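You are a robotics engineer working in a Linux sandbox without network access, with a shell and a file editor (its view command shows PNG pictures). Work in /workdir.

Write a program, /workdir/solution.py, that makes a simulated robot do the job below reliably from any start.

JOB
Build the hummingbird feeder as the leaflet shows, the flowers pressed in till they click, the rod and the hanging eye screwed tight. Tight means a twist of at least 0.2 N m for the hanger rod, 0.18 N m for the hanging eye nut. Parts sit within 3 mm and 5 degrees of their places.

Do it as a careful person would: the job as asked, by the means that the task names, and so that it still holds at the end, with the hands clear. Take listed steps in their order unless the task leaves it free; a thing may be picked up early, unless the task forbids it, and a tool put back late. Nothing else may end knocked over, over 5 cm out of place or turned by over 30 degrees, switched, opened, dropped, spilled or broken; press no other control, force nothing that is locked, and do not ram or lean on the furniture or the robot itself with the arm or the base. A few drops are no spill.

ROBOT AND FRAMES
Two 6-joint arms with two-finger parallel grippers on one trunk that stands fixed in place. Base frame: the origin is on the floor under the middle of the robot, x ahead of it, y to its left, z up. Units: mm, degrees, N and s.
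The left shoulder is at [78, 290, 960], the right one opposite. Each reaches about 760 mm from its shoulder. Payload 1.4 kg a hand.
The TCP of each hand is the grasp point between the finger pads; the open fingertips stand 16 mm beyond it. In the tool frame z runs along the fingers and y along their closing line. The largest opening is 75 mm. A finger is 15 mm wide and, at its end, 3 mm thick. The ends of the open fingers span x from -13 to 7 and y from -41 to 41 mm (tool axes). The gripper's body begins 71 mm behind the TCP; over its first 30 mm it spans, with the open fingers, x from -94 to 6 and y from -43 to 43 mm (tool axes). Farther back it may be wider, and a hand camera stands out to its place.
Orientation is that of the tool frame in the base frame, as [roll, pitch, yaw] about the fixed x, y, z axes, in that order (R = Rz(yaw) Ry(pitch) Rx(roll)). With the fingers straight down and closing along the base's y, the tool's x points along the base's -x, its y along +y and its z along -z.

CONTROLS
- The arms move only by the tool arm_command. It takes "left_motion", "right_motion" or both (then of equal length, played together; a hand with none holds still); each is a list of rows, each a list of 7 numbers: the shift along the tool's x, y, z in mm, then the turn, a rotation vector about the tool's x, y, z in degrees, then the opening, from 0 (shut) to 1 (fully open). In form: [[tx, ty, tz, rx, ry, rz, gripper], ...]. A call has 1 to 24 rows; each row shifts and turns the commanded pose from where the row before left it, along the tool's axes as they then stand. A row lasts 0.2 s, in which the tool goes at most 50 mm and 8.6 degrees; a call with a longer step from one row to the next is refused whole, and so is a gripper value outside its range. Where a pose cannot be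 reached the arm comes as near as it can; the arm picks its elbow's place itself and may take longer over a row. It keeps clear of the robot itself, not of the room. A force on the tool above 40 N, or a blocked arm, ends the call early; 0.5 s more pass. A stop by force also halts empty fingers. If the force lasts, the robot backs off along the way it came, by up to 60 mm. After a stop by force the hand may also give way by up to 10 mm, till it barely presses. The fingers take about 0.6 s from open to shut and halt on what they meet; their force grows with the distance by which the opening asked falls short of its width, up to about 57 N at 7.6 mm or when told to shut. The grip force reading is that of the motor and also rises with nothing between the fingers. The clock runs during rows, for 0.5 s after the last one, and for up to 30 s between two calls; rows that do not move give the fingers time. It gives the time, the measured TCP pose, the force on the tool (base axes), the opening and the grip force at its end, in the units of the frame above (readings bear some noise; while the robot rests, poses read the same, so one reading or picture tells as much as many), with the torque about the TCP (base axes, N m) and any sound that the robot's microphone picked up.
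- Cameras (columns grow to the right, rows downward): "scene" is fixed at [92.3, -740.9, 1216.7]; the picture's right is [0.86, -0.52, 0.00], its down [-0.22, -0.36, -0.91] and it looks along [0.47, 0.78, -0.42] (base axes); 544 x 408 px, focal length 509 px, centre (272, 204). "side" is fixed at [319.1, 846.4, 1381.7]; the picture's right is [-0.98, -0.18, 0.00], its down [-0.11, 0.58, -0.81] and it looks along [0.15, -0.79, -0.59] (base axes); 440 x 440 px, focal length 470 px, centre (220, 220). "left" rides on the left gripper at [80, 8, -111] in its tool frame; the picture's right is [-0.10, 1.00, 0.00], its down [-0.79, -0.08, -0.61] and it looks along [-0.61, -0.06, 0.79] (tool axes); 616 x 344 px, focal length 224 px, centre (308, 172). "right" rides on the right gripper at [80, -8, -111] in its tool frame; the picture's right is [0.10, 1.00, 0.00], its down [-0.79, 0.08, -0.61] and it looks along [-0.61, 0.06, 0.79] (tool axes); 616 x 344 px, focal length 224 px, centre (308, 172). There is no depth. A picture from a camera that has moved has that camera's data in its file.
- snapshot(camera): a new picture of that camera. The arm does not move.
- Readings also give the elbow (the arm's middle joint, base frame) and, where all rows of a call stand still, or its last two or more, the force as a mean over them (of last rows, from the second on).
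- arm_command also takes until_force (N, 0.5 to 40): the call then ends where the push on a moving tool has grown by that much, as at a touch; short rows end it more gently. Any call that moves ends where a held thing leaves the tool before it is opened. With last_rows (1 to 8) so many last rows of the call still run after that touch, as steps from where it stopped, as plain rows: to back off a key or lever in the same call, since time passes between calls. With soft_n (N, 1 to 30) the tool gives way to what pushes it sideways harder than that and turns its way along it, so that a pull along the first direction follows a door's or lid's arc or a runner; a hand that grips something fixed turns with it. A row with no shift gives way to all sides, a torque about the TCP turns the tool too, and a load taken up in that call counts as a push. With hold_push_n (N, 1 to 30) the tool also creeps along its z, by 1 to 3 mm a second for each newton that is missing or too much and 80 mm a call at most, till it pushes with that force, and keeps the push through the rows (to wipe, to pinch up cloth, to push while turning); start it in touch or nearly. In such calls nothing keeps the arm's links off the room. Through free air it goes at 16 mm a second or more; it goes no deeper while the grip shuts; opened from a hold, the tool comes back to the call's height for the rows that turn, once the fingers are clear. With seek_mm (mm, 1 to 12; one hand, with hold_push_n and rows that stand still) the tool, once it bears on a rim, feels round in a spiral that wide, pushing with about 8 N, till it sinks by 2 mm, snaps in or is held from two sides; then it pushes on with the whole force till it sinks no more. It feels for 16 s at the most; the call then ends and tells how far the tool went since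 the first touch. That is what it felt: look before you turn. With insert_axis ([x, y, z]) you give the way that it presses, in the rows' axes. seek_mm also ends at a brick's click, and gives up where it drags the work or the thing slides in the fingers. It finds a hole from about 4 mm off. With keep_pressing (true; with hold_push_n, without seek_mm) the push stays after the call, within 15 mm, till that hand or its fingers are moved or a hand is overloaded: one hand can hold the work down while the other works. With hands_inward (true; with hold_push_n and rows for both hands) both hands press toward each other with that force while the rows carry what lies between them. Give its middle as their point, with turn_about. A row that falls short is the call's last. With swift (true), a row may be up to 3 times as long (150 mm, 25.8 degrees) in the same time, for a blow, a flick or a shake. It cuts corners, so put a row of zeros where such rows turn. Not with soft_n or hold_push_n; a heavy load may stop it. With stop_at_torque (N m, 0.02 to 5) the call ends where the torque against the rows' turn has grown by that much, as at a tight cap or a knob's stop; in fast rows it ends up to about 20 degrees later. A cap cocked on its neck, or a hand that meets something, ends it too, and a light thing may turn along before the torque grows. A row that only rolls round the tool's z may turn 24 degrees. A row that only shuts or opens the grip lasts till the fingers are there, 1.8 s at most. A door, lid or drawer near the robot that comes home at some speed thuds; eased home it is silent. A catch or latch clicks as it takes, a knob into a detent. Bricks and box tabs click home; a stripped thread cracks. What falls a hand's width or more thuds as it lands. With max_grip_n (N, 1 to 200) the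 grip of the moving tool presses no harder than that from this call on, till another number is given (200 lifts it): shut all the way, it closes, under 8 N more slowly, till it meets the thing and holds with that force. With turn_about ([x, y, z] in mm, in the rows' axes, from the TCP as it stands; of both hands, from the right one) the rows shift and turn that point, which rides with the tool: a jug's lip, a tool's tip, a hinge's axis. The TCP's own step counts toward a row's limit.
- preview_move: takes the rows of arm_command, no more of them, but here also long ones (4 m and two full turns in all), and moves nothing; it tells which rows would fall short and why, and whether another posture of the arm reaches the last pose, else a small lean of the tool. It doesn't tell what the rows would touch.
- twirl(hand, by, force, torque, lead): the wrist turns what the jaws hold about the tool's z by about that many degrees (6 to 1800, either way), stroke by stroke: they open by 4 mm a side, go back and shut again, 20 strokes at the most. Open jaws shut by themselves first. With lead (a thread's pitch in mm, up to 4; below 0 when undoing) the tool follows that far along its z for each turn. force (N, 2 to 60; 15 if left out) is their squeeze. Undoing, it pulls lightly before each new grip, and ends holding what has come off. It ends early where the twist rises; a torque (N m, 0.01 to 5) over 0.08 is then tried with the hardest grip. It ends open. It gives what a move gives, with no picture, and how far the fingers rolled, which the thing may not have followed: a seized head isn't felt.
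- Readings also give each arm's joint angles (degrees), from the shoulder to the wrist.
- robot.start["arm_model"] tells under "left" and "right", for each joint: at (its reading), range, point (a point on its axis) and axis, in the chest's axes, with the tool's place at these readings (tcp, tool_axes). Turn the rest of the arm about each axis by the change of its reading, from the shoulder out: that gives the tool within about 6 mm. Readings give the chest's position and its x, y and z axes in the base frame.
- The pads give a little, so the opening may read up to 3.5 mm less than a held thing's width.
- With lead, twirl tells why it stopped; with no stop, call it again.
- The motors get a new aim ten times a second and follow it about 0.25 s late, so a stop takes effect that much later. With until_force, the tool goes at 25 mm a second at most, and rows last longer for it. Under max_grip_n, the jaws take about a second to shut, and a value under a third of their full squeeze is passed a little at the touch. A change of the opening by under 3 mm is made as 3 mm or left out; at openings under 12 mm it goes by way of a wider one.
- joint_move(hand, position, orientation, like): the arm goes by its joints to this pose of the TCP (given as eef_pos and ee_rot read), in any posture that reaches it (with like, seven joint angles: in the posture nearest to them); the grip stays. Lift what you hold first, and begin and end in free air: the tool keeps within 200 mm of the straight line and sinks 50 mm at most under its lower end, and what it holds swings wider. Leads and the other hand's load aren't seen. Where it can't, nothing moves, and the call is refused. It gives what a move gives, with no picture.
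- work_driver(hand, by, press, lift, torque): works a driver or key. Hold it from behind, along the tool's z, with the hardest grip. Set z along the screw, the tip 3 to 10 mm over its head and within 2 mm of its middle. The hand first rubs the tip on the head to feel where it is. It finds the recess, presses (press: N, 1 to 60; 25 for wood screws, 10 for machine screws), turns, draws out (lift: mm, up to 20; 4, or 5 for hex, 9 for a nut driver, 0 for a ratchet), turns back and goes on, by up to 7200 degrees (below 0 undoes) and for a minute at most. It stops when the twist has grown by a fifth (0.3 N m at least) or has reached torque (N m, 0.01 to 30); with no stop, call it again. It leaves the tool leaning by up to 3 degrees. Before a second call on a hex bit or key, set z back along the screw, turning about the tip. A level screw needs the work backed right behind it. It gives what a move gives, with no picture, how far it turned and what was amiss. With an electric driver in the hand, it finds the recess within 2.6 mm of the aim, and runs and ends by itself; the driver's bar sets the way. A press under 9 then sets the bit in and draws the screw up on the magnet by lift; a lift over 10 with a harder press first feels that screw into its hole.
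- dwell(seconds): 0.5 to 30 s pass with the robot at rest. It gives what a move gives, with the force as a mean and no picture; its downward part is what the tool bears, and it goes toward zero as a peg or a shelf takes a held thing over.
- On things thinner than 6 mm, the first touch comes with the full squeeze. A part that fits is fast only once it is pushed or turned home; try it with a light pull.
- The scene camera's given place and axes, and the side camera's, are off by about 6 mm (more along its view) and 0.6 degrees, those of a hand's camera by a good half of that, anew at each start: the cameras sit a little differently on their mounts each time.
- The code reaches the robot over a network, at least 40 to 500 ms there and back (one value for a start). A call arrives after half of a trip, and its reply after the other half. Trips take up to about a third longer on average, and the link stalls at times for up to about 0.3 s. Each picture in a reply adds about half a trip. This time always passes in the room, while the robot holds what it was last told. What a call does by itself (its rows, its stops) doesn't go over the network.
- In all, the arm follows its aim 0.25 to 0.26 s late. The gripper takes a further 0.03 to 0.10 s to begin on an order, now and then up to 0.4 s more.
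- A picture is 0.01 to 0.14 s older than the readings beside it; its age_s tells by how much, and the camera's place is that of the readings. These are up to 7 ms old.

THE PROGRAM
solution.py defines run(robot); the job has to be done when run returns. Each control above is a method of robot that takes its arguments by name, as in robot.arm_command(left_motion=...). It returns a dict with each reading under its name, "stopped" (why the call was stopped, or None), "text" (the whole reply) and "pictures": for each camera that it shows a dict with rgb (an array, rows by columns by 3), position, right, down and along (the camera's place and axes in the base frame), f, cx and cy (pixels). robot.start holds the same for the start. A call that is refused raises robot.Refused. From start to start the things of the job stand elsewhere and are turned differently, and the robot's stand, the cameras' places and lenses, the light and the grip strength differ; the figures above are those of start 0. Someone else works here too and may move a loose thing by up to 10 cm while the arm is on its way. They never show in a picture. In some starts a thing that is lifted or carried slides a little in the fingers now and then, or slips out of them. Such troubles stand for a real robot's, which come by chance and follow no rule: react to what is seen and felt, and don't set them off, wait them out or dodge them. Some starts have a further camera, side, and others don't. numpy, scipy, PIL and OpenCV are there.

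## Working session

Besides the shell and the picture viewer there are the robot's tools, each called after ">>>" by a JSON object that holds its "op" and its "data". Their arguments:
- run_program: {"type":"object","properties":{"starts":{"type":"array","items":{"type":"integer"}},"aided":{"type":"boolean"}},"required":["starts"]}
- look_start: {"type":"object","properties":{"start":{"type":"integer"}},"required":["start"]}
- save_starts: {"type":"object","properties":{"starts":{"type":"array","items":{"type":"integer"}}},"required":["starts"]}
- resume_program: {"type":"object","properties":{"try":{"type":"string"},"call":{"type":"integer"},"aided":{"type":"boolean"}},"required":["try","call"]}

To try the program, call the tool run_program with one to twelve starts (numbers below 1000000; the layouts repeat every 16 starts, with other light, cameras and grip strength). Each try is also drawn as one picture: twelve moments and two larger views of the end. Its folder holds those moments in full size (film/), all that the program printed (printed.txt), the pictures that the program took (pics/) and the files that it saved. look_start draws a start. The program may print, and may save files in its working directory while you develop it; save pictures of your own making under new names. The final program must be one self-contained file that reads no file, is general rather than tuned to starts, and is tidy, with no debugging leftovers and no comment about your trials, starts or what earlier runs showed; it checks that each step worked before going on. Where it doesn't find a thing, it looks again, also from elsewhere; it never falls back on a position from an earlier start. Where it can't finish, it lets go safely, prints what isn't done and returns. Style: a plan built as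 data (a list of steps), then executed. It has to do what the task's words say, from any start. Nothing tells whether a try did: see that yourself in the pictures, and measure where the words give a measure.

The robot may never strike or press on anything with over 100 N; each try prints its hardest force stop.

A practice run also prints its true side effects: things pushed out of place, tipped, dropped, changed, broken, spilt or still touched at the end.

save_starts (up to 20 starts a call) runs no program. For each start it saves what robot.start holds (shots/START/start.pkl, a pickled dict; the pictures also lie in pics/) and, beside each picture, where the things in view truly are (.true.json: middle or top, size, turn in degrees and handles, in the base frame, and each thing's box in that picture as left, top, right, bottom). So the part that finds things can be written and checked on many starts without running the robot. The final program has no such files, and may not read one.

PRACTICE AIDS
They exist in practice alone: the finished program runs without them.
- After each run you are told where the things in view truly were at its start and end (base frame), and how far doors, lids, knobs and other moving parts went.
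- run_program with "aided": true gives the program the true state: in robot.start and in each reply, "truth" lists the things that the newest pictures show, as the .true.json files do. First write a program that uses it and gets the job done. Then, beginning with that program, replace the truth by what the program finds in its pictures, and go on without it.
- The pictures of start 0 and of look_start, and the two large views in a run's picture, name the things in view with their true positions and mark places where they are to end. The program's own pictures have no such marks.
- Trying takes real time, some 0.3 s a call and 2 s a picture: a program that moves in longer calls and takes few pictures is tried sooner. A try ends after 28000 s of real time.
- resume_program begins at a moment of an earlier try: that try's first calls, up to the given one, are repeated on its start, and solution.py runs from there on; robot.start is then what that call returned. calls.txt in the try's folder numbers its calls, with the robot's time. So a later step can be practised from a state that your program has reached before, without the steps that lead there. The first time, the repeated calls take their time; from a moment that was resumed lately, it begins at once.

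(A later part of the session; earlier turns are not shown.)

```bash
cd /workdir/dev; cat src/h_grasps.py src/i_looking.py
```

```text
# ---------------------------------------------------------------- choosing grasps

# Where on its axis a part is held and how wide it is there, how low the fingertips may go, how far the TCP stays
# back, how hard the fingers press, every how many degrees the part offers them a grip, and how far the TCP lies beside it.
Hold = namedtuple('Hold', 'height width floor depth force every beside', defaults=[15, 1.5])
HOLDS = {'cover': Hold(21, 25.6, 11.5, 4, 35), 'ring': Hold(10, 37.2, 2.5, 4, 30), 'flower': Hold(22, 30.5, 13.5, 5, 42, 60, 3.5),
         'rod': Hold(106, 5.6, 84, 0, 40), 'roof': Hold(35, 26.8, 26.5, 4, 35), 'cup': Hold(16, 51.5, 3, 3, 20),
         'nut': Hold(8, 26, 2, 8, 40), 'basin': Hold(64, 6.6, 58.3, 4, 57)}
STEM_HOLD = Hold(9, 16, -np.inf, 12, 25, beside=0)
ANY_HOLD = Hold(12, 46, 3, 4, 20, beside=0)

# How uncertain a hand's camera is about the distance of a small part in that hand, and how much it usually errs.
MISJUDGED = {'flower': (1.5, -1.8), 'nut': (1.5, 0.0)}
AZIMUTHS = np.arange(24) * 15.0
BACK = frame((0, 0, -50))

# A part is set down at pose, turned by one of turns; it comes from rise above, and is then screwed on by twist.
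# A firm goal needs the grip that the part offers. The fingers should not lean by more than lean; to spare them
# that, the part may be left tilted by as much as it rights itself.
Goal = namedtuple('Goal', 'pose turns rise twist firm lean rights', defaults=[0, False, 90, 0])
Grasp = namedtuple('Grasp', 'cost hand hold tool turn opening')


def upright(pose):
    return angle(pose[:3, 2], UP) < 30


def on_its_head(pose):
    return angle(pose[:3, 2], UP) > 150


def footprint(part, pose):
    """The point of the table right under the middle of a part."""
    return np.append(put(pose, part.shape.middle)[:2], put(pose, part.shape.cloud)[:, 2].min())


def tip_height(poses, opening=0.0):
    return put(poses, [(x, y, TIP) for x in (6.4, -5.5) for y in (opening / 2, -opening / 2)])[..., 2].min(-1)


def grips(hold, pitches, first=0.0):
    """Tool poses in the part's frame, by azimuth and pitch, each as deep as the fingertips may go."""
    poses = frame(hold.height * UP, pointing(first + AZIMUTHS[:, None], pitches[None, :])) @ frame((hold.beside, 0, 0))
    depth = np.clip((hold.floor - tip_height(poses)) / np.maximum(-poses[..., 2, 2], 0.3), hold.depth, 12.5)
    return poses @ frame(-depth[..., None] * UP)


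def strain(hand, poses, *further):
    """A cost for each tool pose, infinite unless the arm reaches it and the further poses that belong to it."""
    cost, down = np.full(poses.shape[:-2], np.inf), poses[..., 2, 2] < 0.1
    if down.any():
        q, room = hand.reach(poses[down])
        for pose in further:
            good = room > 3
            if good.any():
                room[good] = np.minimum(room[good], hand.reach(pose[down][good])[1])
        lean = angle(poses[down][:, :3, 2], -UP)
        cost[down] = np.where(room > 3, 3.5 * ramp(room, 18, 3) ** 2 + (lean / 35) ** 2 + (q[:, 5] / 110) ** 2 + ((q[:, 4] - 90) / 50) ** 2, np.inf)
    return cost


def placing_strain(hand, goal, tools):
    poses = goal.pose @ tools
    return strain(hand, poses, raised(poses, goal.rise), *([goal.pose @ spin(-goal.twist) @ tools] if goal.twist else []))


def crowding(hand, pose, points, width, floor, own=()):
    """A cost for how near the gripper comes to things, at the pose and on its way there."""
    near, low = hand.clearance(pose @ frame(np.outer((0, -15, -35), UP)), points, width)
    palm = min(put(pose, block.corners)[:, 2].min() for block in PALM + FINGER[2:]) - hand.world.board
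    if len(own) and hand.clearance(pose[None], own, width)[0][0] < 1 or near.min() < 2.5 or low[0] < floor + 1.5 or palm < 8:
        return np.inf
    return 3 * ramp(near.min(), 10, 2.5) ** 2 + 2 * ramp(palm, 25, 8) ** 2


def spared(pitch, goal):
    """By how much a part that rights itself is left tilted, so that the gripper stays clear of the table."""
    return np.clip(pitch - np.clip(pitch, -30, 40), -goal.rights, goal.rights)


def best_grasp(hand, part, hold, pose, goal, others):
    """The best way for a hand to take the part from the pose to the goal, clear of the points in others."""
    floor = put(pose, part.shape.cloud)[:, 2].min()
    pitches = np.arange(-30, 61, 7.5) if upright(pose) else np.arange(-130, 131, 7.5) + 180 * on_its_head(pose)
    tools = grips(hold, pitches, 0 if upright(pose) else heading(pose[2, :3]))
    shallower = np.clip(floor + 2.5 - tip_height(pose @ tools, hold.width + 16), 0, 10)
    tools = tools @ frame(-shallower[..., None] * UP)
    taking, take = pose @ tools, np.full(tools.shape[:2], np.inf)
    askew = AZIMUTHS[:, None] % (hold.every if upright(pose) or on_its_head(pose) else 180) > 0
    offered = ~(askew & goal.firm) & (np.abs(taking[..., 2, 1]) < (0.45 if upright(pose) else 0.3))
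    take[offered] = strain(hand, taking[offered], raised(taking[offered], 35))
    take += 3 * askew + (shallower / 2.5) ** 2
    if np.isinf(take.min()):
        return None
    place, steps = np.full(take.shape, np.inf), np.round(np.asarray(goal.turns) / 15).astype(int)
    useful = np.any([np.roll(np.isfinite(take), step, 0) for step in steps], 0)
    placed = grips(hold, pitches - spared(pitches, goal)) if goal.rights else tools
    place[useful] = placing_strain(hand, goal, placed[useful])
    place += ((pitches - 12) / 45) ** 2 * upright(goal.pose) + (np.maximum(pitches - goal.lean, 0) / 4) ** 2
    place += (spared(pitches, goal) / 20) ** 2
    costs = take[:, None] + place[(np.arange(24)[:, None] + steps) % 24]
    own = put(pose, part.shape.cloud[norm(part.shape.cloud[:, :2]) > hold.width / 2 + 3])
    openings, fetching, leaving, best = ((min(OPEN, hold.width + 20), 0), (hold.width + 11, 2.2)), {}, {}, None
    for index in np.argsort(costs, axis=None)[:1500]:
        i, k, j = np.unravel_index(index, costs.shape)
        cost, n = costs[i, k, j], (i + steps[k]) % 24
        if not np.isfinite(cost) or best and cost > best.cost - 0.1:
            break
        if (i, j) not in fetching:
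            fetching[i, j] = min((crowding(hand, taking[i, j], others, width, floor, own) + extra, width) for width, extra in openings)
        if np.isfinite(fetching[i, j][0]) and (n, j) not in leaving:
            leaving[n, j] = crowding(hand, goal.pose @ placed[n, j], others, hold.width + 8, hand.world.board - BOARD)
        cost += fetching[i, j][0] + leaving.get((n, j), 0)
        if np.isfinite(cost) and (best is None or cost < best.cost):
            best = Grasp(cost, hand, hold, tools[i, j], goal.turns[k], fetching[i, j][1])
    return best


def righted(hand, goal):
    """The held part's pose in the tool once it has righted itself."""
    local = hand.held.local
    return moved(local, np.eye(6)[4] * -spared(heading(-local[[2, 0], 2]), goal))


def best_turn(hand, goal):
    """The turn at which the hand best sets down what it holds, as that now sits between its fingers."""
    tools, others = spin(np.array(goal.turns)) @ inv(righted(hand, goal)), hand.obstacles(arms=False)
    costs = [cost + min(5, crowding(hand, goal.pose @ tool, others, hand.width + 8, hand.world.board - BOARD)) if cost < np.inf else cost
             for cost, tool in zip(placing_strain(hand, goal, tools), tools)]
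    return goal.turns[np.argmin(costs)] if min(costs) < np.inf else None


# ---------------------------------------------------------------- looking

# Hand, place of the TCP, azimuth and pitch from which its camera sees a stretch of the table.
LOOKOUTS = [('left', 330, 370, 1000, 5, 0), ('left', 470, 300, 975, 0, 12), ('right', 330, -270, 1000, 0, 0),
            ('right', 470, -200, 975, 8, 12), ('left', 450, 140, 970, -15, 12), ('right', 420, -60, 970, 20, 12),
            ('left', 320, 150, 995, -15, -3), ('right', 460, -380, 970, -8, 12), ('left', 440, 460, 970, 15, 12),
            ('right', 300, -80, 995, 20, -3)]
ASIDE = {'left': (250, 420, 990), 'right': (250, -380, 990)}

# How far a held part may have slid down between the fingers, and by how much it may have swung.
SLIPS = [(0, 0), (0, 11), (0, -11), (7, 0), (15, 0), (23, 0), (-6, 0), (0, 24), (0, -24), (8, 14), (8, -14)]


class Looker:
    """Moves the hands about and keeps track of the parts."""

    def __init__(self, robot):
        self.robot, self.world = robot, World()
        self.left, self.right = self.hands = [Hand(robot, self.world, side) for side in ('left', 'right')]
        self.parts = self.world.parts
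        for name in PARTS:
            self.parts[name] = Body(self.world, None, np.eye(4), np.zeros(6), name.split()[0])
        self.basin, self.attempt = self.parts['basin'], 0

    def other(self, hand):
        return self.right if hand is self.left else self.left

    def built(self):
        """What shows where the build stands, the best marks first. The basin counts until the cover hides it."""
        return [part for part in map(self.parts.get, ('ring', 'roof', 'cover', 'rod', 'cup')) if part.fitted] or [self.basin]

    def study(self, picture, parts):
        """Measures those of the parts that the picture shows; returns the quality for each one that it confirms."""
        seen = {}
        for part in dict.fromkeys(mark for part in parts for mark in (self.built() if part is self.basin else [part])):
            quality = part.known and self.world.track(picture, part, 3.0 if part.parent is None else 1.5)
            if part.parent is picture.camera.parent and quality < 0.45 and self.world.outline(picture, part, 8)[1] > 0.25:
                quality = self.regain(picture, part, quality) or quality
            if quality:
                settle(self.world, part.parent if part.fitted else part)
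                seen[part] = quality
            self.trace('study', picture.camera.parent.side, part.kind, round(float(quality), 2), quiet=True)
        return seen

    def regain(self, picture, part, quality):
        """Looks for a held part along the ways in which it may slide and swing between the fingers."""
        local, down = part.local, unit(-part.parent.pose[2, :3] * (1, 0, 1))

        def trial(slide, swing):
            part.put_at(frame(slide * down, rot((0, swing, 0))) @ local, [2.5, 0.5, 3, 1.5, 5, 1.5])
            return self.world.track(picture, part, 0)
        found = self.world.best_of(part, (partial(trial, *slip) for slip in SLIPS), 0.6, 0.75)
        self.trace('regain', part.kind, round(float(quality), 2), round(found, 2), gap(local, part.local))
        return found

    def refind(self, picture):
        """Looks for the whole build farther afield, in case it has been moved or has turned."""
        local, shifts = self.basin.local, [np.zeros(3), *60 * around(np.arange(6) * 60)]
        keyed = [part for part in self.built() if part.shape.symmetry]

        def trial(mark, shift):
            self.basin.put_at(frame(shift) @ local, [25, 25, 1, 0.3, 0.3, 0])
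            for least in (0.2, 0.5):
                quality = self.world.track(picture, mark, 4, least)
                self.basin.loosen([4, 4, 0, 0, 0, 0])
                if quality and keyed:
                    self.basin.put_at(self.basin.local @ spin(self.world.turn_to_fit(picture, keyed[0])), [4, 4, 1, 0.3, 0.3, 3])
            return quality
        found = self.world.best_of(self.basin, (partial(trial, mark, shift) for shift in shifts for mark in self.built()[:2]), 0.55, 0.7)
        self.trace('refind', round(found, 2), gap(local, self.basin.local))
        return found

    def landmarks(self, picture):
        """The parts on the table that the picture shows, the largest first."""
        eye = picture.camera.pose
        near = [part for part in self.world.things() if not part.carried and (part in self.built() or not part.fitted and part is not self.basin)
                and picture.within(put(inv(eye), part.place)) and norm(part.place - eye[:3, 3]) < PATCHES[part.kind].farthest - 40]
        return sorted(near, key=lambda part: norm(part.place - eye[:3, 3]) / part.shape.size)

    def confirm(self, picture, part):
        """Measures a loose part; where it fits poorly or would float, tries the other ways in which it may rest there."""
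        quality = self.world.track(picture, part, 3.0)
        trust = 0 if afloat(self.world, part) else 0.8 * quality if self.attempt else quality
        if trust < 0.72 and part.shape.radius < 30 and self.world.outline(picture, part, 8)[1] > 0.45:
            pixel = picture.pixel(put(inv(picture.camera.pose) @ part.pose, STANCES[part.kind][0].seen * UP))
            if self.world.best_of(part, stances(self.world, picture, part, pixel), max(trust, PATCHES[part.kind].least - 0.05), 0.78):
                quality, part.level = 1.0, False
        self.trace('confirm', part.kind, round(float(quality), 2), part.place, angle(part.pose[:3, 2], UP))
        return quality > 0.45

    def overview(self, hand, wanted=None):
        """Checks all that the hand's camera shows against what is believed, and looks for what is missing."""
        picture = hand.picture()
        if hand.width > 40 and not hand.held:
            self.world.track(picture, hand)
        for part in self.landmarks(picture):
            loose = part.parent is None
            if self.confirm(picture, part) if part is wanted and loose else self.study(picture, [part]):
                part.sure = True
                settle(self.world, part)
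            elif loose and (part is wanted or self.world.outline(picture, part, 8)[1] > 0.7):
                part.sure = False
        small = sorted((part for part in self.world.things() if part.kind in ('flower', 'nut')),
                       key=lambda part: (part.parent is None, part.kind == 'nut', part is not wanted, not part.sure))
        for i, part in enumerate(small):
            if part.parent is None and any(twin.known and norm(twin.place - part.place) < 20 for twin in small[:i]):
                part.known = part.sure = False
        find(self.world, picture)

    def look(self, hand, *parts):
        return self.study(hand.picture(), parts)

    def spot_build(self, pictures):
        """Measures the build, and looks farther afield if its wide parts fit poorly. Returns whether they are seen."""
        def quality():
            seen = [self.study(picture, self.built()) for picture in pictures]
            return max(marks.get(part, 0) for marks in seen for part in self.built()[:3])
        best = quality()
        if best < 0.5 and any(self.refind(picture) for picture in pictures[::-1]):
            best = quality()
        self.basin.sure = best > 0
        return self.basin.sure

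    def pictures(self, hand):
        return [hand.picture(), self.other(hand).picture()]

    def measure(self, hand, part, pictures=None):
        """Measures the build and the part that goes onto it, with the cameras of both hands."""
        pictures = pictures or self.pictures(hand)
        if not self.spot_build(pictures):
            raise Trouble('the basin is not where it was')
        for picture in pictures if part not in self.built() else ():
            self.study(picture, [part])

    def jostle(self, part):
        """Allows for what a touch may have done to the build and to the part between the fingers."""
        self.basin.loosen([0.7, 0.7, 0, 0, 0, 0.5])
        part.loosen([0.4, 0.1, 0.4, 0.6, 1.0, 0.3])

    def stand_aside(self, hand):
        self.move(hand, frame(ASIDE[hand.side], pointing(0, 0)), yielding=True)

    def make_room(self, hand, *poses):
        """Sends the other hand aside if it is in the way of this one at any of the tool poses."""
        other = self.other(hand)
        points = np.concatenate([hand.cloud(hand.reach(pose)[0]) for pose in poses])
        if other.clearance(other.pose[None], points, other.width)[0][0] < 45:
            self.stand_aside(other)

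    def move(self, hand, pose, yielding=False):
        """Takes the tool to a pose by a free way. Unless it yields to the other hand, that one makes room."""
        other, (q, room) = self.other(hand), hand.reach(pose)
        if room < -2:
            raise Trouble('the %s arm does not reach' % hand.side)
        if not yielding:
            self.make_room(hand, pose)
        for attempt in range(3):
            spare, path = hand.route(q)
            if (attempt or spare < -5) and not yielding and norm(other.pose[:3, 3] - ASIDE[other.side]) > 50:
                self.stand_aside(other)
                spare, path = hand.route(q)
            if spare < -5:
                spare, path = max((spare, path), hand.detour(q), key=lambda way: way[0])
            self.trace('move', hand.side, pose[:3, 3], angle(pose[:3, 2], -UP), 'spare', spare, attempt, quiet=spare > 0 and not attempt)
            if spare < -12:
                raise Trouble('there is no free way for the %s arm' % hand.side)
            hand.travel(path, 60 if hand.held else 80)
            if np.abs(hand.q - q).max() < 3.5:
                return
        raise Trouble('the %s arm does not get there' % hand.side)

    def lookout(self, side, x, y, z, azimuth, pitch):
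        """Looks out from there, or from higher up if the build is in the way."""
        hand = getattr(self, side)
        poses = frame([(x - 0.6 * up, y, z + up) for up in (0, 40, 80, 120)], pointing(azimuth, pitch))
        poses = poses[(hand.clearance(poses, hand.obstacles(arms=False), OPEN)[0] > 30) & (hand.reach(poses)[1] > 0)]
        if len(poses) and not hand.held:
            hand.grip = 1.0
            self.move(hand, poses[0])
            self.overview(hand)

    def survey(self):
        for count, lookout in enumerate(LOOKOUTS):
            if count >= 4 and all(part.sure for part in self.parts.values() if part.shape.radius > 20):
                break
            self.lookout(*lookout)

    def view_pose(self, hand, point, distances, pitches, points, target=None, slope=-0.42):
        """A pose from which this hand's camera sees the point, with the gripper clear of the points. Each attempt gets another one."""
        azimuth, mount = heading(point - hand.chain.points[0]), hand.camera.local
        for distance in distances:
            for pitch in pitches:
                for turn in np.roll((0, 15, -15, 35, -35), self.attempt):
                    R = pointing(azimuth + turn, pitch)
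                    eye = point - distance * R @ mount[:3, :3] @ unit(np.array([0, slope, 1]))
                    pose = frame(eye - R @ mount[:3, 3], R)
                    if hand.reach(pose)[1] > 4 and (target is None or self.world.past_parts(eye, point[None], target).all()):
                        near, low = hand.clearance(pose[None], points, OPEN)
                        if near[0] > 50 and low[0] > self.world.board + 40:
                            return pose

    def viewers(self, point, target=None, distances=(230, 270, 320, 380)):
        """Takes one free hand after the other to where its camera sees the point from close by."""
        for hand in sorted(self.hands, key=lambda hand: norm(point - hand.chain.points[0])):
            pose = self.view_pose(hand, point, distances, (10, 22, 35, 0), hand.obstacles(arms=False), target)
            if pose is not None and not hand.held:
                hand.grip = 1.0
                self.move(hand, pose)
                yield hand

    def inspect(self, point, part):
        """Looks for the part at a point, from close by."""
        part.sure = False
        for hand in self.viewers(point + 10 * UP, part):
            self.overview(hand, part)
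            break
        return part.sure

    def locate_build(self):
        """Finds the basin with what is mounted on it."""
        if self.basin in self.built():
            return self.locate(self.basin)
        for hand in self.viewers(self.basin.place + 50 * UP, distances=(270, 320, 380)):
            if self.spot_build([hand.picture()]):
                return
        raise Trouble('the feeder is nowhere to be seen')

    def locate(self, part):
        """Finds a loose part: where it was last seen, else at whatever looked like it, else from the lookouts."""
        if part.known and self.inspect(part.place, part):
            return
        part.hand_to(None)
        checked = []
        for lookout in [None] + LOOKOUTS:
            if lookout:
                self.lookout(*lookout)
            leads = sorted((lead for lead in self.world.leads if lead[1] == part.kind), key=lambda lead: -lead[0])
            self.world.leads = [lead for lead in self.world.leads if lead[1] != part.kind]
            fresh = [point for _, _, point in leads if all(norm(point - old) > 60 for old in checked)]
            for point in [part.place] if part.sure else fresh[:2]:
                if part.sure or all(norm(point - old) > 60 for old in checked):
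                    checked.append(point)
                    if self.inspect(point, part) and (norm(part.place - point) < 60 or self.inspect(part.place, part)):
                        return
        raise Trouble('the %s is nowhere to be seen' % part.kind)

    def watch(self, hand, point, *poses):
        """Puts the other hand where its camera sees the build up to the point, clear of this hand's poses."""
        other, foot = self.other(hand), self.basin.place + 45 * UP
        points = np.concatenate([other.obstacles()] + [hand.cloud(hand.reach(pose)[0]) for pose in poses])
        distances = np.array([220, 260, 310, 370, 430]) + 0.25 * abs(point[2] - foot[2])
        pose = self.view_pose(other, (point + foot) / 2, distances, (45, 35, 25, 53, 60), points, slope=-0.33)
        if pose is not None and norm(gap(other.pose, pose)[:3]) > 25:
            other.grip = 1.0
            with suppress(Trouble):
                self.move(other, pose, yielding=True)
        if pose is None or norm(gap(other.pose, pose)[:3]) > 25:
            self.make_room(hand, *poses)
```

```bash
cd /workdir/dev; cat src/j_fitting.py
```

```text
# ---------------------------------------------------------------- fitting parts

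# What a part sits on and how high in that one's frame; how far above that it meets its hole or pin, with which
# height of its own; from how high it comes; how well it must be aimed; how far the fingers may lean; the turns it
# may have; and where it comes to rest before it is pressed or screwed on.
Seat = namedtuple('Seat', 'on height mouth aim clear tolerance lean turns rest', defaults=[AZIMUTHS, 0.0])
SEATS = {'cover': Seat('basin', 29.0, 34.0, 5.0, 55, 1.0, 40), 'ring': Seat('cover', 9.0, 18.8, 0.0, 45, 1.2, 40, AZIMUTHS[::6]),
         'flower': Seat('cover', 1.0, 8.0, 0.0, 30, 0.9, 22, rest=1.3), 'rod': Seat('basin', 56.8, 11.2, 0.0, 33, 0.9, 22, rest=8.8),
         'roof': Seat('rod', 58.3, 57.7, 22.5, 99, 1.2, 32), 'cup': Seat('rod', 101.9, 36.6, 0.0, 58, 0.9, 25),
         'nut': Seat('rod', 127.6, 10.9, 0.0, 32, 0.9, 22, rest=5.8)}
THREADED = ('rod', 'nut')
PECKS = 1.3 * np.r_[np.zeros((3, 3)), around([0, 180, 90, 270])]
ON_ITS_SIDE = frame((0, 16, 18.6), rot((97.5, 0, 0)))
PRESSES = (22, 30, 38)
AWKWARD = 6.0
EASY_REACH = 455.0


class Mount:
    """A part on its way onto its seat. Heights count from where it is to end."""

    def __init__(self, part, port=None):
        self.part, self.port, self.seat, self.turn = part, port, SEATS[part.kind], 0.0
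        self.offset = self.seat.height * UP + (0 if port is None else PORT_RADIUS * around(90.0 * port))
        self.keyed = len(self.seat.turns) < len(AZIMUTHS)

    def pose(self, height=0.0):
        return self.part.world.parts[self.seat.on].pose @ frame(self.offset + height * UP) @ spin(self.turn)

    def goal(self):
        return Goal(self.pose() @ spin(-self.turn), self.seat.turns, self.seat.clear, 60 * (self.part.kind in THREADED), True, self.seat.lean)

    def tool(self, height):
        return self.pose(height) @ inv(self.part.local)

    @property
    def point(self):
        return put(self.part.pose, self.seat.aim * UP)

    @property
    def mouth(self):
        return put(self.pose(self.seat.mouth), self.seat.aim * UP)

    @property
    def height(self):
        return put(inv(self.pose()), self.point)[2] - self.seat.aim

    @property
    def aside(self):
        return norm(put(inv(self.pose()), self.point)[:2])

    @property
    def tilt(self):
        return angle(self.part.pose[:3, 2], self.pose()[:3, 2])

    @property
    def askew(self):
        return heading(self.part.pose[:3, 0] @ self.pose()[:3, :3])

    def touch(self):
        """Takes in that the part bears on something, so that it cannot be above its rim."""
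        world, above = self.part.world, self.height - self.seat.mouth
        if 0 < above < 4:
            own, below = (lever(self.point - body.place) @ body.jacobian() for body in (self.part, world.parts[self.seat.on]))
            world.learn((own - below)[2:3] / 0.4, np.array([-0.3 - above]) / 0.4)

    def entered(self):
        return self.height < self.seat.mouth - min(3.0, 0.6 * (self.seat.mouth - self.seat.rest))

    def seated(self):
        square = abs(self.askew) < 4 and self.height < 2.5 if self.keyed else self.height < self.seat.rest + 4
        return square and self.aside < 3 and self.tilt < 4


class Handler(Looker):
    """Takes parts and sets them down."""

    def __init__(self, robot):
        super().__init__(robot)
        self.homes, self.site = {}, None

    def choose(self, part, pose, goal, extra=np.zeros((0, 3)), hold=None):
        """The best grasp of either hand that takes the part from the pose to the goal."""
        others = np.r_[self.left.obstacles(skip=[part], arms=False), extra]
        hold = hold or (STEM_HOLD if on_its_head(pose) else HOLDS[part.kind])
        found = [best_grasp(hand, part, hold, pose, goal, others) for hand in self.hands]
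        return min((grasp for grasp in found if grasp), key=lambda grasp: grasp.cost, default=None)

    def stretch(self, point):
        """How far the nearer arm has to reach out for the point."""
        return min(norm((point - hand.chain.points[0])[:2]) for hand in self.hands)

    def wide_parts(self, *kinds):
        """Points on parts of the feeder as they will sit where it is finished."""
        heights = {'basin': 0, 'ring': 38, 'rod': 57, 'roof': 114}
        site = self.basin.place if self.site is None else self.site
        return np.concatenate([SHAPES[kind].cloud + site + heights[kind] * UP for kind in kinds])

    def inland(self, spot):
        """The spot, drawn in from the board's long edges toward the middle of where the wide parts first stood."""
        middle = np.mean([self.homes.get(part, part.place)[0] for part in self.world.things() if part.shape.radius > 50])
        return np.r_[np.clip(spot[0], middle - 80, middle + 80), spot[1:]]

    def rests(self, part, pose):
        """The ways to set down a part that has the pose: where it is, or where a wide part first stood.

        It may be left as it is or be set upright; a flower that stands on its head can only be laid on its side.
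        """
        others = np.r_[self.left.obstacles(skip=[part], arms=False), self.wide_parts('basin', 'ring')]
        others = others[others[:, 2] < self.world.board + 70, :2]
        own = footprint(part, pose)
        spots = [own]
        for other, home in self.homes.items():
            spare = min(other.shape.radius - part.shape.radius - 10, 0.55 * other.shape.radius)
            ways = around([heading(hand.chain.points[0] - home) for hand in self.hands] + [0, 90, 270])
            spots += map(self.inland, [home, *home + spare * ways] if spare > 15 else [home] if spare > -18 else [])
        for spot in spots:
            free = norm(others - spot[:2]).min() - 3
            if free > part.shape.radius and not on_its_head(pose):
                yield Goal(frame(spot), AZIMUTHS, 30, rights=40 * (part.kind == 'nut' and not upright(pose)))
            for there in frame(spot) @ spin(AZIMUTHS[::3]) if free > part.shape.size and not upright(pose) else ():
                yield Goal(there @ frame(-own) @ pose, [0.0], 30, lean=np.inf)
                if on_its_head(pose):
                    yield Goal(there @ ON_ITS_SIDE, AZIMUTHS, 30, lean=np.inf)

    def plucks(self, part):
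        """Ways to move a flower or the nut that offers no proper grip: pinched regardless of how it lies, and set down nearer."""
        foot = frame(footprint(part, part.pose))
        for rest in self.rests(part, foot) if part.kind in ('flower', 'nut') else ():
            grasp = self.choose(part, foot, rest._replace(turns=AZIMUTHS), hold=ANY_HOLD)
            if grasp and norm(rest.pose[:3, 3] - foot[:3, 3]) > 30:
                there = rest.pose @ spin(grasp.turn) @ inv(foot) @ part.pose
                yield (grasp.cost + self.stretch(there[:3, 3]) / 20, grasp._replace(tool=inv(part.pose) @ foot @ grasp.tool),
                       Goal(there, [0.0], 30, lean=np.inf))

    def relay(self, part, goal, limit=np.inf):
        """Moves the part to a spot from which it goes to the goal at a cost under the limit. Returns whether there was one.

        With no limit and no such spot, it is at least brought nearer.
        """
        options, nearer, shoulder = [], [], min((hand.chain.points[0] for hand in self.hands), key=lambda point: norm(point - goal.pose[:3, 3]))
        rests = sorted(self.rests(part, part.pose), key=lambda rest: norm(rest.pose[:3, 3] - shoulder) + 1000 * (not upright(rest.pose)))
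        for rest in rests:
            first = self.choose(part, part.pose, rest)
            second = first and self.choose(part, rest.pose, goal)
            if second and second.cost < limit:
                options.append((second.cost + first.cost / 2, first, rest))
                if len(options) == 6 or second.cost + first.cost < AWKWARD:
                    break
            elif first and limit == np.inf and norm(rest.pose[:3, 3] - shoulder) < norm(part.place - shoulder) - 40:
                nearer.append((first.cost + norm(rest.pose[:3, 3] - shoulder) / 10, first, rest))
        options = options or nearer or (self.plucks(part) if limit == np.inf else ())
        cost, first, rest = min(options, key=lambda option: option[0], default=(None, None, None))
        if first:
            self.trace('relay', part.kind, first.hand.side, first.cost, cost - first.cost / 2, rest.pose[:3, 3], upright(rest.pose))
            self.take(part, first)
            self.set_down(first.hand, rest)
        return first is not None

    def fetch(self, part, mounts):
        """Takes the part with the grasp that best suits one of the mounts. Returns the hand and that mount."""
        if part.carried:
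            return part.parent, mounts[0]
        for last in (False, False, False, True):
            self.locate(part)
            options = [(grasp, mount) for mount in mounts for grasp in [self.choose(part, part.pose, mount.goal())] if grasp]
            grasp, mount = min(options, key=lambda option: option[0].cost, default=(None, mounts[0]))
            self.trace('fetch', part.kind, part.place, grasp and (grasp.hand.side, round(grasp.cost, 1), round(angle(grasp.tool[:3, 2], -UP))))
            if last or grasp and grasp.cost < AWKWARD or not self.relay(part, mount.goal(), grasp.cost - 2.5 if grasp else np.inf):
                break
        if grasp is None:
            raise Trouble('no hand gets the %s to its seat' % part.kind)
        self.take(part, grasp)
        return grasp.hand, mount

    def take(self, part, grasp):
        hand, planned = grasp.hand, part.pose
        hand.grip = grasp.opening / OPEN
        self.make_room(hand, planned @ grasp.tool)
        outside = hand.outside(planned @ grasp.tool, 50)
        self.move(hand, outside)
        for back in (50, 18):
            picture = hand.picture()
            if not self.study(picture, [part]) and (back > 20 or self.world.outline(picture, part, 8)[1] > 0.6):
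                if part.parent is None and part not in self.built():
                    self.overview(hand, part)
                raise Trouble('the %s is not where it was' % part.kind)
            if back > 20:
                way = gap(planned @ grasp.tool, outside)
                hand.line(moved(part.pose @ grasp.tool, way * 18 / max(18, norm(way[:3]))), speed=70)
        self.close_in(hand, part.pose @ grasp.tool)
        if part.parent is None and part.pose[2, 2] > 0.999 and part.shape.radius > 50:
            self.homes.setdefault(part, part.place)
        self.grasp(hand, part, grasp.hold)
        self.lift(hand)
        self.look(hand, part)
        self.trace('took', part.kind, hand.width, gap(inv(grasp.tool), part.local))

    def lift(self, hand, height=30):
        """Lifts the held part straight up; off the build, far enough to clear it."""
        part = hand.held
        if part is not self.basin and norm((part.place - self.basin.place)[:2]) < 60:
            height = max(5, SEATS[part.kind].clear - Mount(part).height)
        hand.rise(height)

    def close_in(self, hand, pose, tolerance=1.8):
        for speed in (70, 40, 40, 40, 40):
            if norm(gap(hand.pose, pose)[:3]) > tolerance:
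                hand.line(pose, speed=speed)

    def pinch(self, hand, hold):
        hand.set_fingers(0, hold.force)
        return hand.width > 5 if hold is ANY_HOLD else abs(hand.width - hold.width + 1) < 4

    def grasp(self, hand, part, hold):
        """Shuts the fingers on a round part, which centres it between them."""
        opening = hand.width
        if not self.pinch(hand, hold):
            self.trace('missed', hand.width)
            hand.set_fingers(opening)
            part.sure = False
            raise Trouble('the fingers missed the %s' % part.kind)
        hand.held, hand.held_width, hand.taken_at, hand.sounds, part.level = part, hand.width, part.pose, '', False
        part.hand_to(hand)
        self.world.forget(hand.misjudged, *MISJUDGED.get(part.kind, (0.5, 0.0)))
        part.loosen([0.7, 3, 0.7, 4, 1.5, 0.5])
        if hold is not ANY_HOLD:
            local, rows = part.local, np.zeros((2, len(self.world.state)))
            rows[0, part.at] = lever(local[:3, 2] * hold.height)[1] / 0.4
            rows[1, part.at[3:]] = np.cross(local[:3, 2], (0, 1, 0)) / 1.5
            self.world.learn(rows, -np.array([put(local, hold.height * UP)[1] / 0.4, np.degrees(local[1, 2]) / 1.5]))

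    def let_go(self, hand, parent):
        """Eases off, opens the fingers and draws them away."""
        part, hand.held = hand.held, None
        part.hand_to(parent)
        part.loosen([1.5, 1.5, 2, 1.5, 1.5, 1.5])
        hand.queue([hand.slack] * 2)
        hand.set_fingers(hand.width + 14)
        hand.withdraw()

    def set_down(self, hand, goal):
        part, turn = hand.held, best_turn(hand, goal)
        if turn is None:
            raise Trouble('the %s cannot be set down there' % part.kind)
        pose = goal.pose @ spin(turn)
        self.move(hand, raised(pose, 28) @ inv(righted(hand, goal)))
        self.look(hand, part, self.built()[0])
        part.put_at(righted(hand, goal))
        hand.line(raised(pose, 8) @ inv(part.local), speed=50)
        hand.dip(part.place, part.place[2] - pose[2, 3] + 3)
        self.let_go(hand, None)

    def put_away(self, hand):
        """Sets down what the hand holds at a free spot, or else where it was taken."""
        self.lift(hand, 10)
        rests = self.rests(hand.held, hand.taken_at) if hand.held is not self.basin else ()
        self.set_down(hand, next((rest for rest in rests if best_turn(hand, rest) is not None), Goal(hand.taken_at, AZIMUTHS, 30)))

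    def clear_space(self):
        """Picks the site for finishing the feeder, and moves those parts away that no hand could take once it grows there."""
        small = [part for part in self.world.things() if part.parent is None and part.shape.radius < 30]
        costs = {part: self.choose(part, part.pose, Goal(part.pose, [0.0], 30)) for part in small}
        hemmed_in = any(costs[part] is None and norm(part.place - self.basin.place) < 150 for part in small)
        home = self.inland(self.homes.get(self.parts['cover'], self.basin.place))
        if hemmed_in or self.stretch(self.basin.place) > max(EASY_REACH, self.stretch(home) + 25):
            self.site = home
        for part, now in costs.items():
            wide = self.wide_parts('basin', 'ring', *(('rod', 'roof') if part.kind in ('cup', 'nut') else ()))
            if now and norm(wide - part.place).min() < 130:
                later = self.choose(part, part.pose, Goal(part.pose, [0.0], 30), wide)
                self.trace('space', part.kind, now.cost, later and later.cost, quiet=True)
                if later is None or later.cost > now.cost + 5:
                    self.locate(part)
                    self.relay(part, Goal(frame(wide.mean(0) + 60 * UP), AZIMUTHS, 30))

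    def carry_build(self):
        """Carries the build by its stud to the site where it is to be finished."""
        if self.site is not None and norm(self.basin.place - self.site) > 40:
            goal = Goal(frame(self.site), AZIMUTHS, 30)
            grasp = self.choose(self.basin, self.basin.pose, goal)
            if grasp is None:
                raise Trouble('no hand can carry the basin')
            self.trace('carry', grasp.hand.side, grasp.cost, angle(grasp.tool[:3, 2], -UP), self.site)
            self.take(self.basin, grasp)
            self.set_down(grasp.hand, goal)
            self.locate_build()
        self.site = None


class Fitter(Handler):
    """Puts parts on their seats."""

    def __init__(self, robot):
        super().__init__(robot)
        self.free_ports = [0, 1, 2, 3]

    def aim(self, hand, mount, offset):
        """Brings the held part to where the shoulder alone can dip it into its hole, or onto its pin."""
        seat, far = mount.seat, True
        for last in [False] * 5 + [True]:
            if far:
                hand.line(frame(hand.above(mount.point, 9) + offset) @ mount.tool(seat.mouth), speed=50)
            self.measure(hand, mount.part)
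            miss, above = norm(hand.miss(mount.point, mount.mouth + offset)), mount.height - seat.mouth
            self.trace('aim', above, hand.miss(mount.point, mount.mouth + offset), 'tilt', mount.tilt)
            far = miss > 6 or not 2.0 < above < 15 or mount.tilt > 5
            if last and (miss > 6 or mount.tilt > 10):
                raise Trouble('the %s cannot be lined up with its seat' % mount.part.kind)
            if last or not far and miss < seat.tolerance:
                return
            if not far:
                hand.trim(mount.point, mount.mouth + offset)

    def enter(self, hand, mount):
        """Dips the part, and nudges it if it bears on a rim. Returns whether it may be in."""
        hand.dip(mount.point, mount.height - mount.seat.mouth + 5.5)
        self.jostle(mount.part)
        self.measure(hand, mount.part)
        self.trace('dipped', mount.height - mount.seat.mouth, 'aside', mount.aside, 'tilt', mount.tilt, true=mount.part.kind)
        if mount.aside < 5 and not mount.entered():
            hand.press(mount.point, 6)
            self.jostle(mount.part)
            self.measure(hand, mount.part)
            self.trace('nudged', mount.height - mount.seat.mouth, 'aside', mount.aside, 'tilt', mount.tilt, true=mount.part.kind)
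            mount.touch()
        return mount.aside < 5 and (mount.entered() or mount.part.kind in THREADED)

    def insert(self, hand, mount, finish):
        """Brings the held part over its seat and tries to start it in, until finish tells that it is home."""
        seat, turn = mount.seat, best_turn(hand, mount.goal())
        if turn is None:
            raise Trouble('the %s sits badly in the fingers' % mount.part.kind)
        mount.turn = turn
        self.move(hand, mount.tool(seat.clear))
        self.watch(hand, mount.mouth, *mount.pose() @ spin([0, -50, -100] if mount.part.kind in THREADED else [0]) @ inv(mount.part.local))
        self.measure(hand, mount.part)
        if norm(gap(hand.pose, mount.tool(seat.clear))[:2]) > 12:
            self.move(hand, mount.tool(seat.clear))
        for offset in PECKS:
            self.aim(hand, mount, offset)
            if self.enter(hand, mount) and finish(hand, mount):
                return
            hand.rise(max(seat.mouth + 7 - mount.height, 3), speed=50, free=False)
            self.jostle(mount.part)
        raise Trouble('the %s does not go in' % mount.part.kind)

    def lower(self, hand, mount):
        """Lowers the part as far as it goes. Returns whether it is then well in."""
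        before = np.inf
        while mount.seat.rest + 1.5 < mount.height < before - 2.5:
            before = mount.height
            hand.line(mount.tool(max(before - 16, mount.seat.rest - 3)), speed=40, free=False)
            self.trace('lower', mount.height, mount.aside)
        return mount.height < mount.seat.mouth - 8

    def click(self, hand, mount):
        """Presses the held flower harder and harder. Returns whether it has clicked, or at least stays in its port."""
        for force in PRESSES:
            hand.press(mount.point, force)
            self.trace('press', force, hand.most_push(), hand.sounds, mount.height, mount.aside)
            if 'snap' in hand.sounds:
                break
            self.jostle(mount.part)
            self.measure(hand, mount.part)
            if not mount.entered():
                return False
        return True

    def poke(self, hand, mount, axes):
        """Presses a flower that stands loose in its port with the shut fingertips, until it clicks."""
        top = mount.part.shape.height * UP
        hand.set_fingers(0, 20)
        self.move(hand, frame(put(mount.part.pose, top) + 30 * UP, axes) @ frame(-TIP * UP))
        self.measure(hand, mount.part)
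        self.close_in(hand, frame(put(mount.part.pose, top) + hand.above(put(hand.pose, TIP * UP), 7), axes) @ frame(-TIP * UP))
        hand.dip(put(hand.pose, TIP * UP), 9)
        for force in PRESSES:
            if 'snap' not in hand.sounds:
                hand.press(put(hand.pose, TIP * UP), force)
                self.trace('poke', force, hand.sounds, put(inv(mount.part.pose) @ hand.pose, TIP * UP), true='flower')
        hand.rise(35, free=False)

    def on_seat(self, mount, eyes):
        """Looks at a part that has been let go. Returns whether it is seen on its seat."""
        part, pictures = mount.part, [eye.picture() for eye in eyes]
        for picture in pictures:
            self.study(picture, self.built())

        def trial(local):
            part.put_at(local, [1.2, 1.2, 3, 2, 2, 3])
            return max([self.world.track(picture, part, 1.0) for picture in pictures])
        resting = inv(self.basin.pose) @ mount.pose(mount.seat.rest)
        part.sure = bool(self.world.best_of(part, [partial(trial, local) for local in (resting, part.local)], 0.4, 0.7))
        self.trace('released', part.sure, mount.height, mount.aside, mount.tilt, mount.askew, mount.seated(), true=part.kind)
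        if not part.sure:
            part.put_at(resting, [1.2, 1.2, 3, 2, 2, 3])
        return part.sure and mount.seated()

    def release(self, hand, mount):
        """Lets go of the part. Returns whether it is seen on its seat, from here or on a closer look."""
        self.let_go(hand, self.basin)
        if not mount.keyed:
            mount.turn += mount.askew
        return self.on_seat(mount, self.hands) or any(self.on_seat(mount, [eye]) for eye in self.viewers(mount.pose()[:3, 3]))

    def fasten(self, mount):
        """From now on the part counts as mounted, square on its seat."""
        part, sideways = mount.part, [0, 1, 3, 4]
        misses = gap(part.local, inv(self.basin.pose) @ mount.pose())
        self.world.learn(np.eye(len(self.world.state))[part.at[sideways]] / 0.4, misses[sideways] / 0.4)
        part.fitted = part.sure = True

    def fit(self, name):
        """Sets a part on its seat."""
        hand, mount = self.fetch(self.parts[name], [Mount(self.parts[name])])
        self.insert(hand, mount, self.lower)
        if not self.release(hand, mount):
            raise Trouble('the %s is not on its seat' % name)
        self.fasten(mount)

    def click_in(self, count):
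        """Presses flowers into the ports until so many have clicked. Those near the arms go first and leave room for the others."""
        while len(self.free_ports) > len(FLOWERS) - count:
            flower = min((self.parts[name] for name in FLOWERS if not self.parts[name].fitted),
                         key=lambda part: (part.parent is None, not part.known, self.stretch(part.place)))
            hand, mount = self.fetch(flower, [Mount(flower, port) for port in self.free_ports])
            self.insert(hand, mount, self.click)
            axes = hand.pose[:3, :3]
            try:
                if self.release(hand, mount) and 'snap' not in hand.sounds:
                    self.poke(hand, mount, axes)
                if 'snap' not in hand.sounds:
                    raise Trouble('the flower does not click')
            finally:
                if 'snap' in hand.sounds:
                    self.free_ports.remove(mount.port)
                    self.fasten(mount)
```

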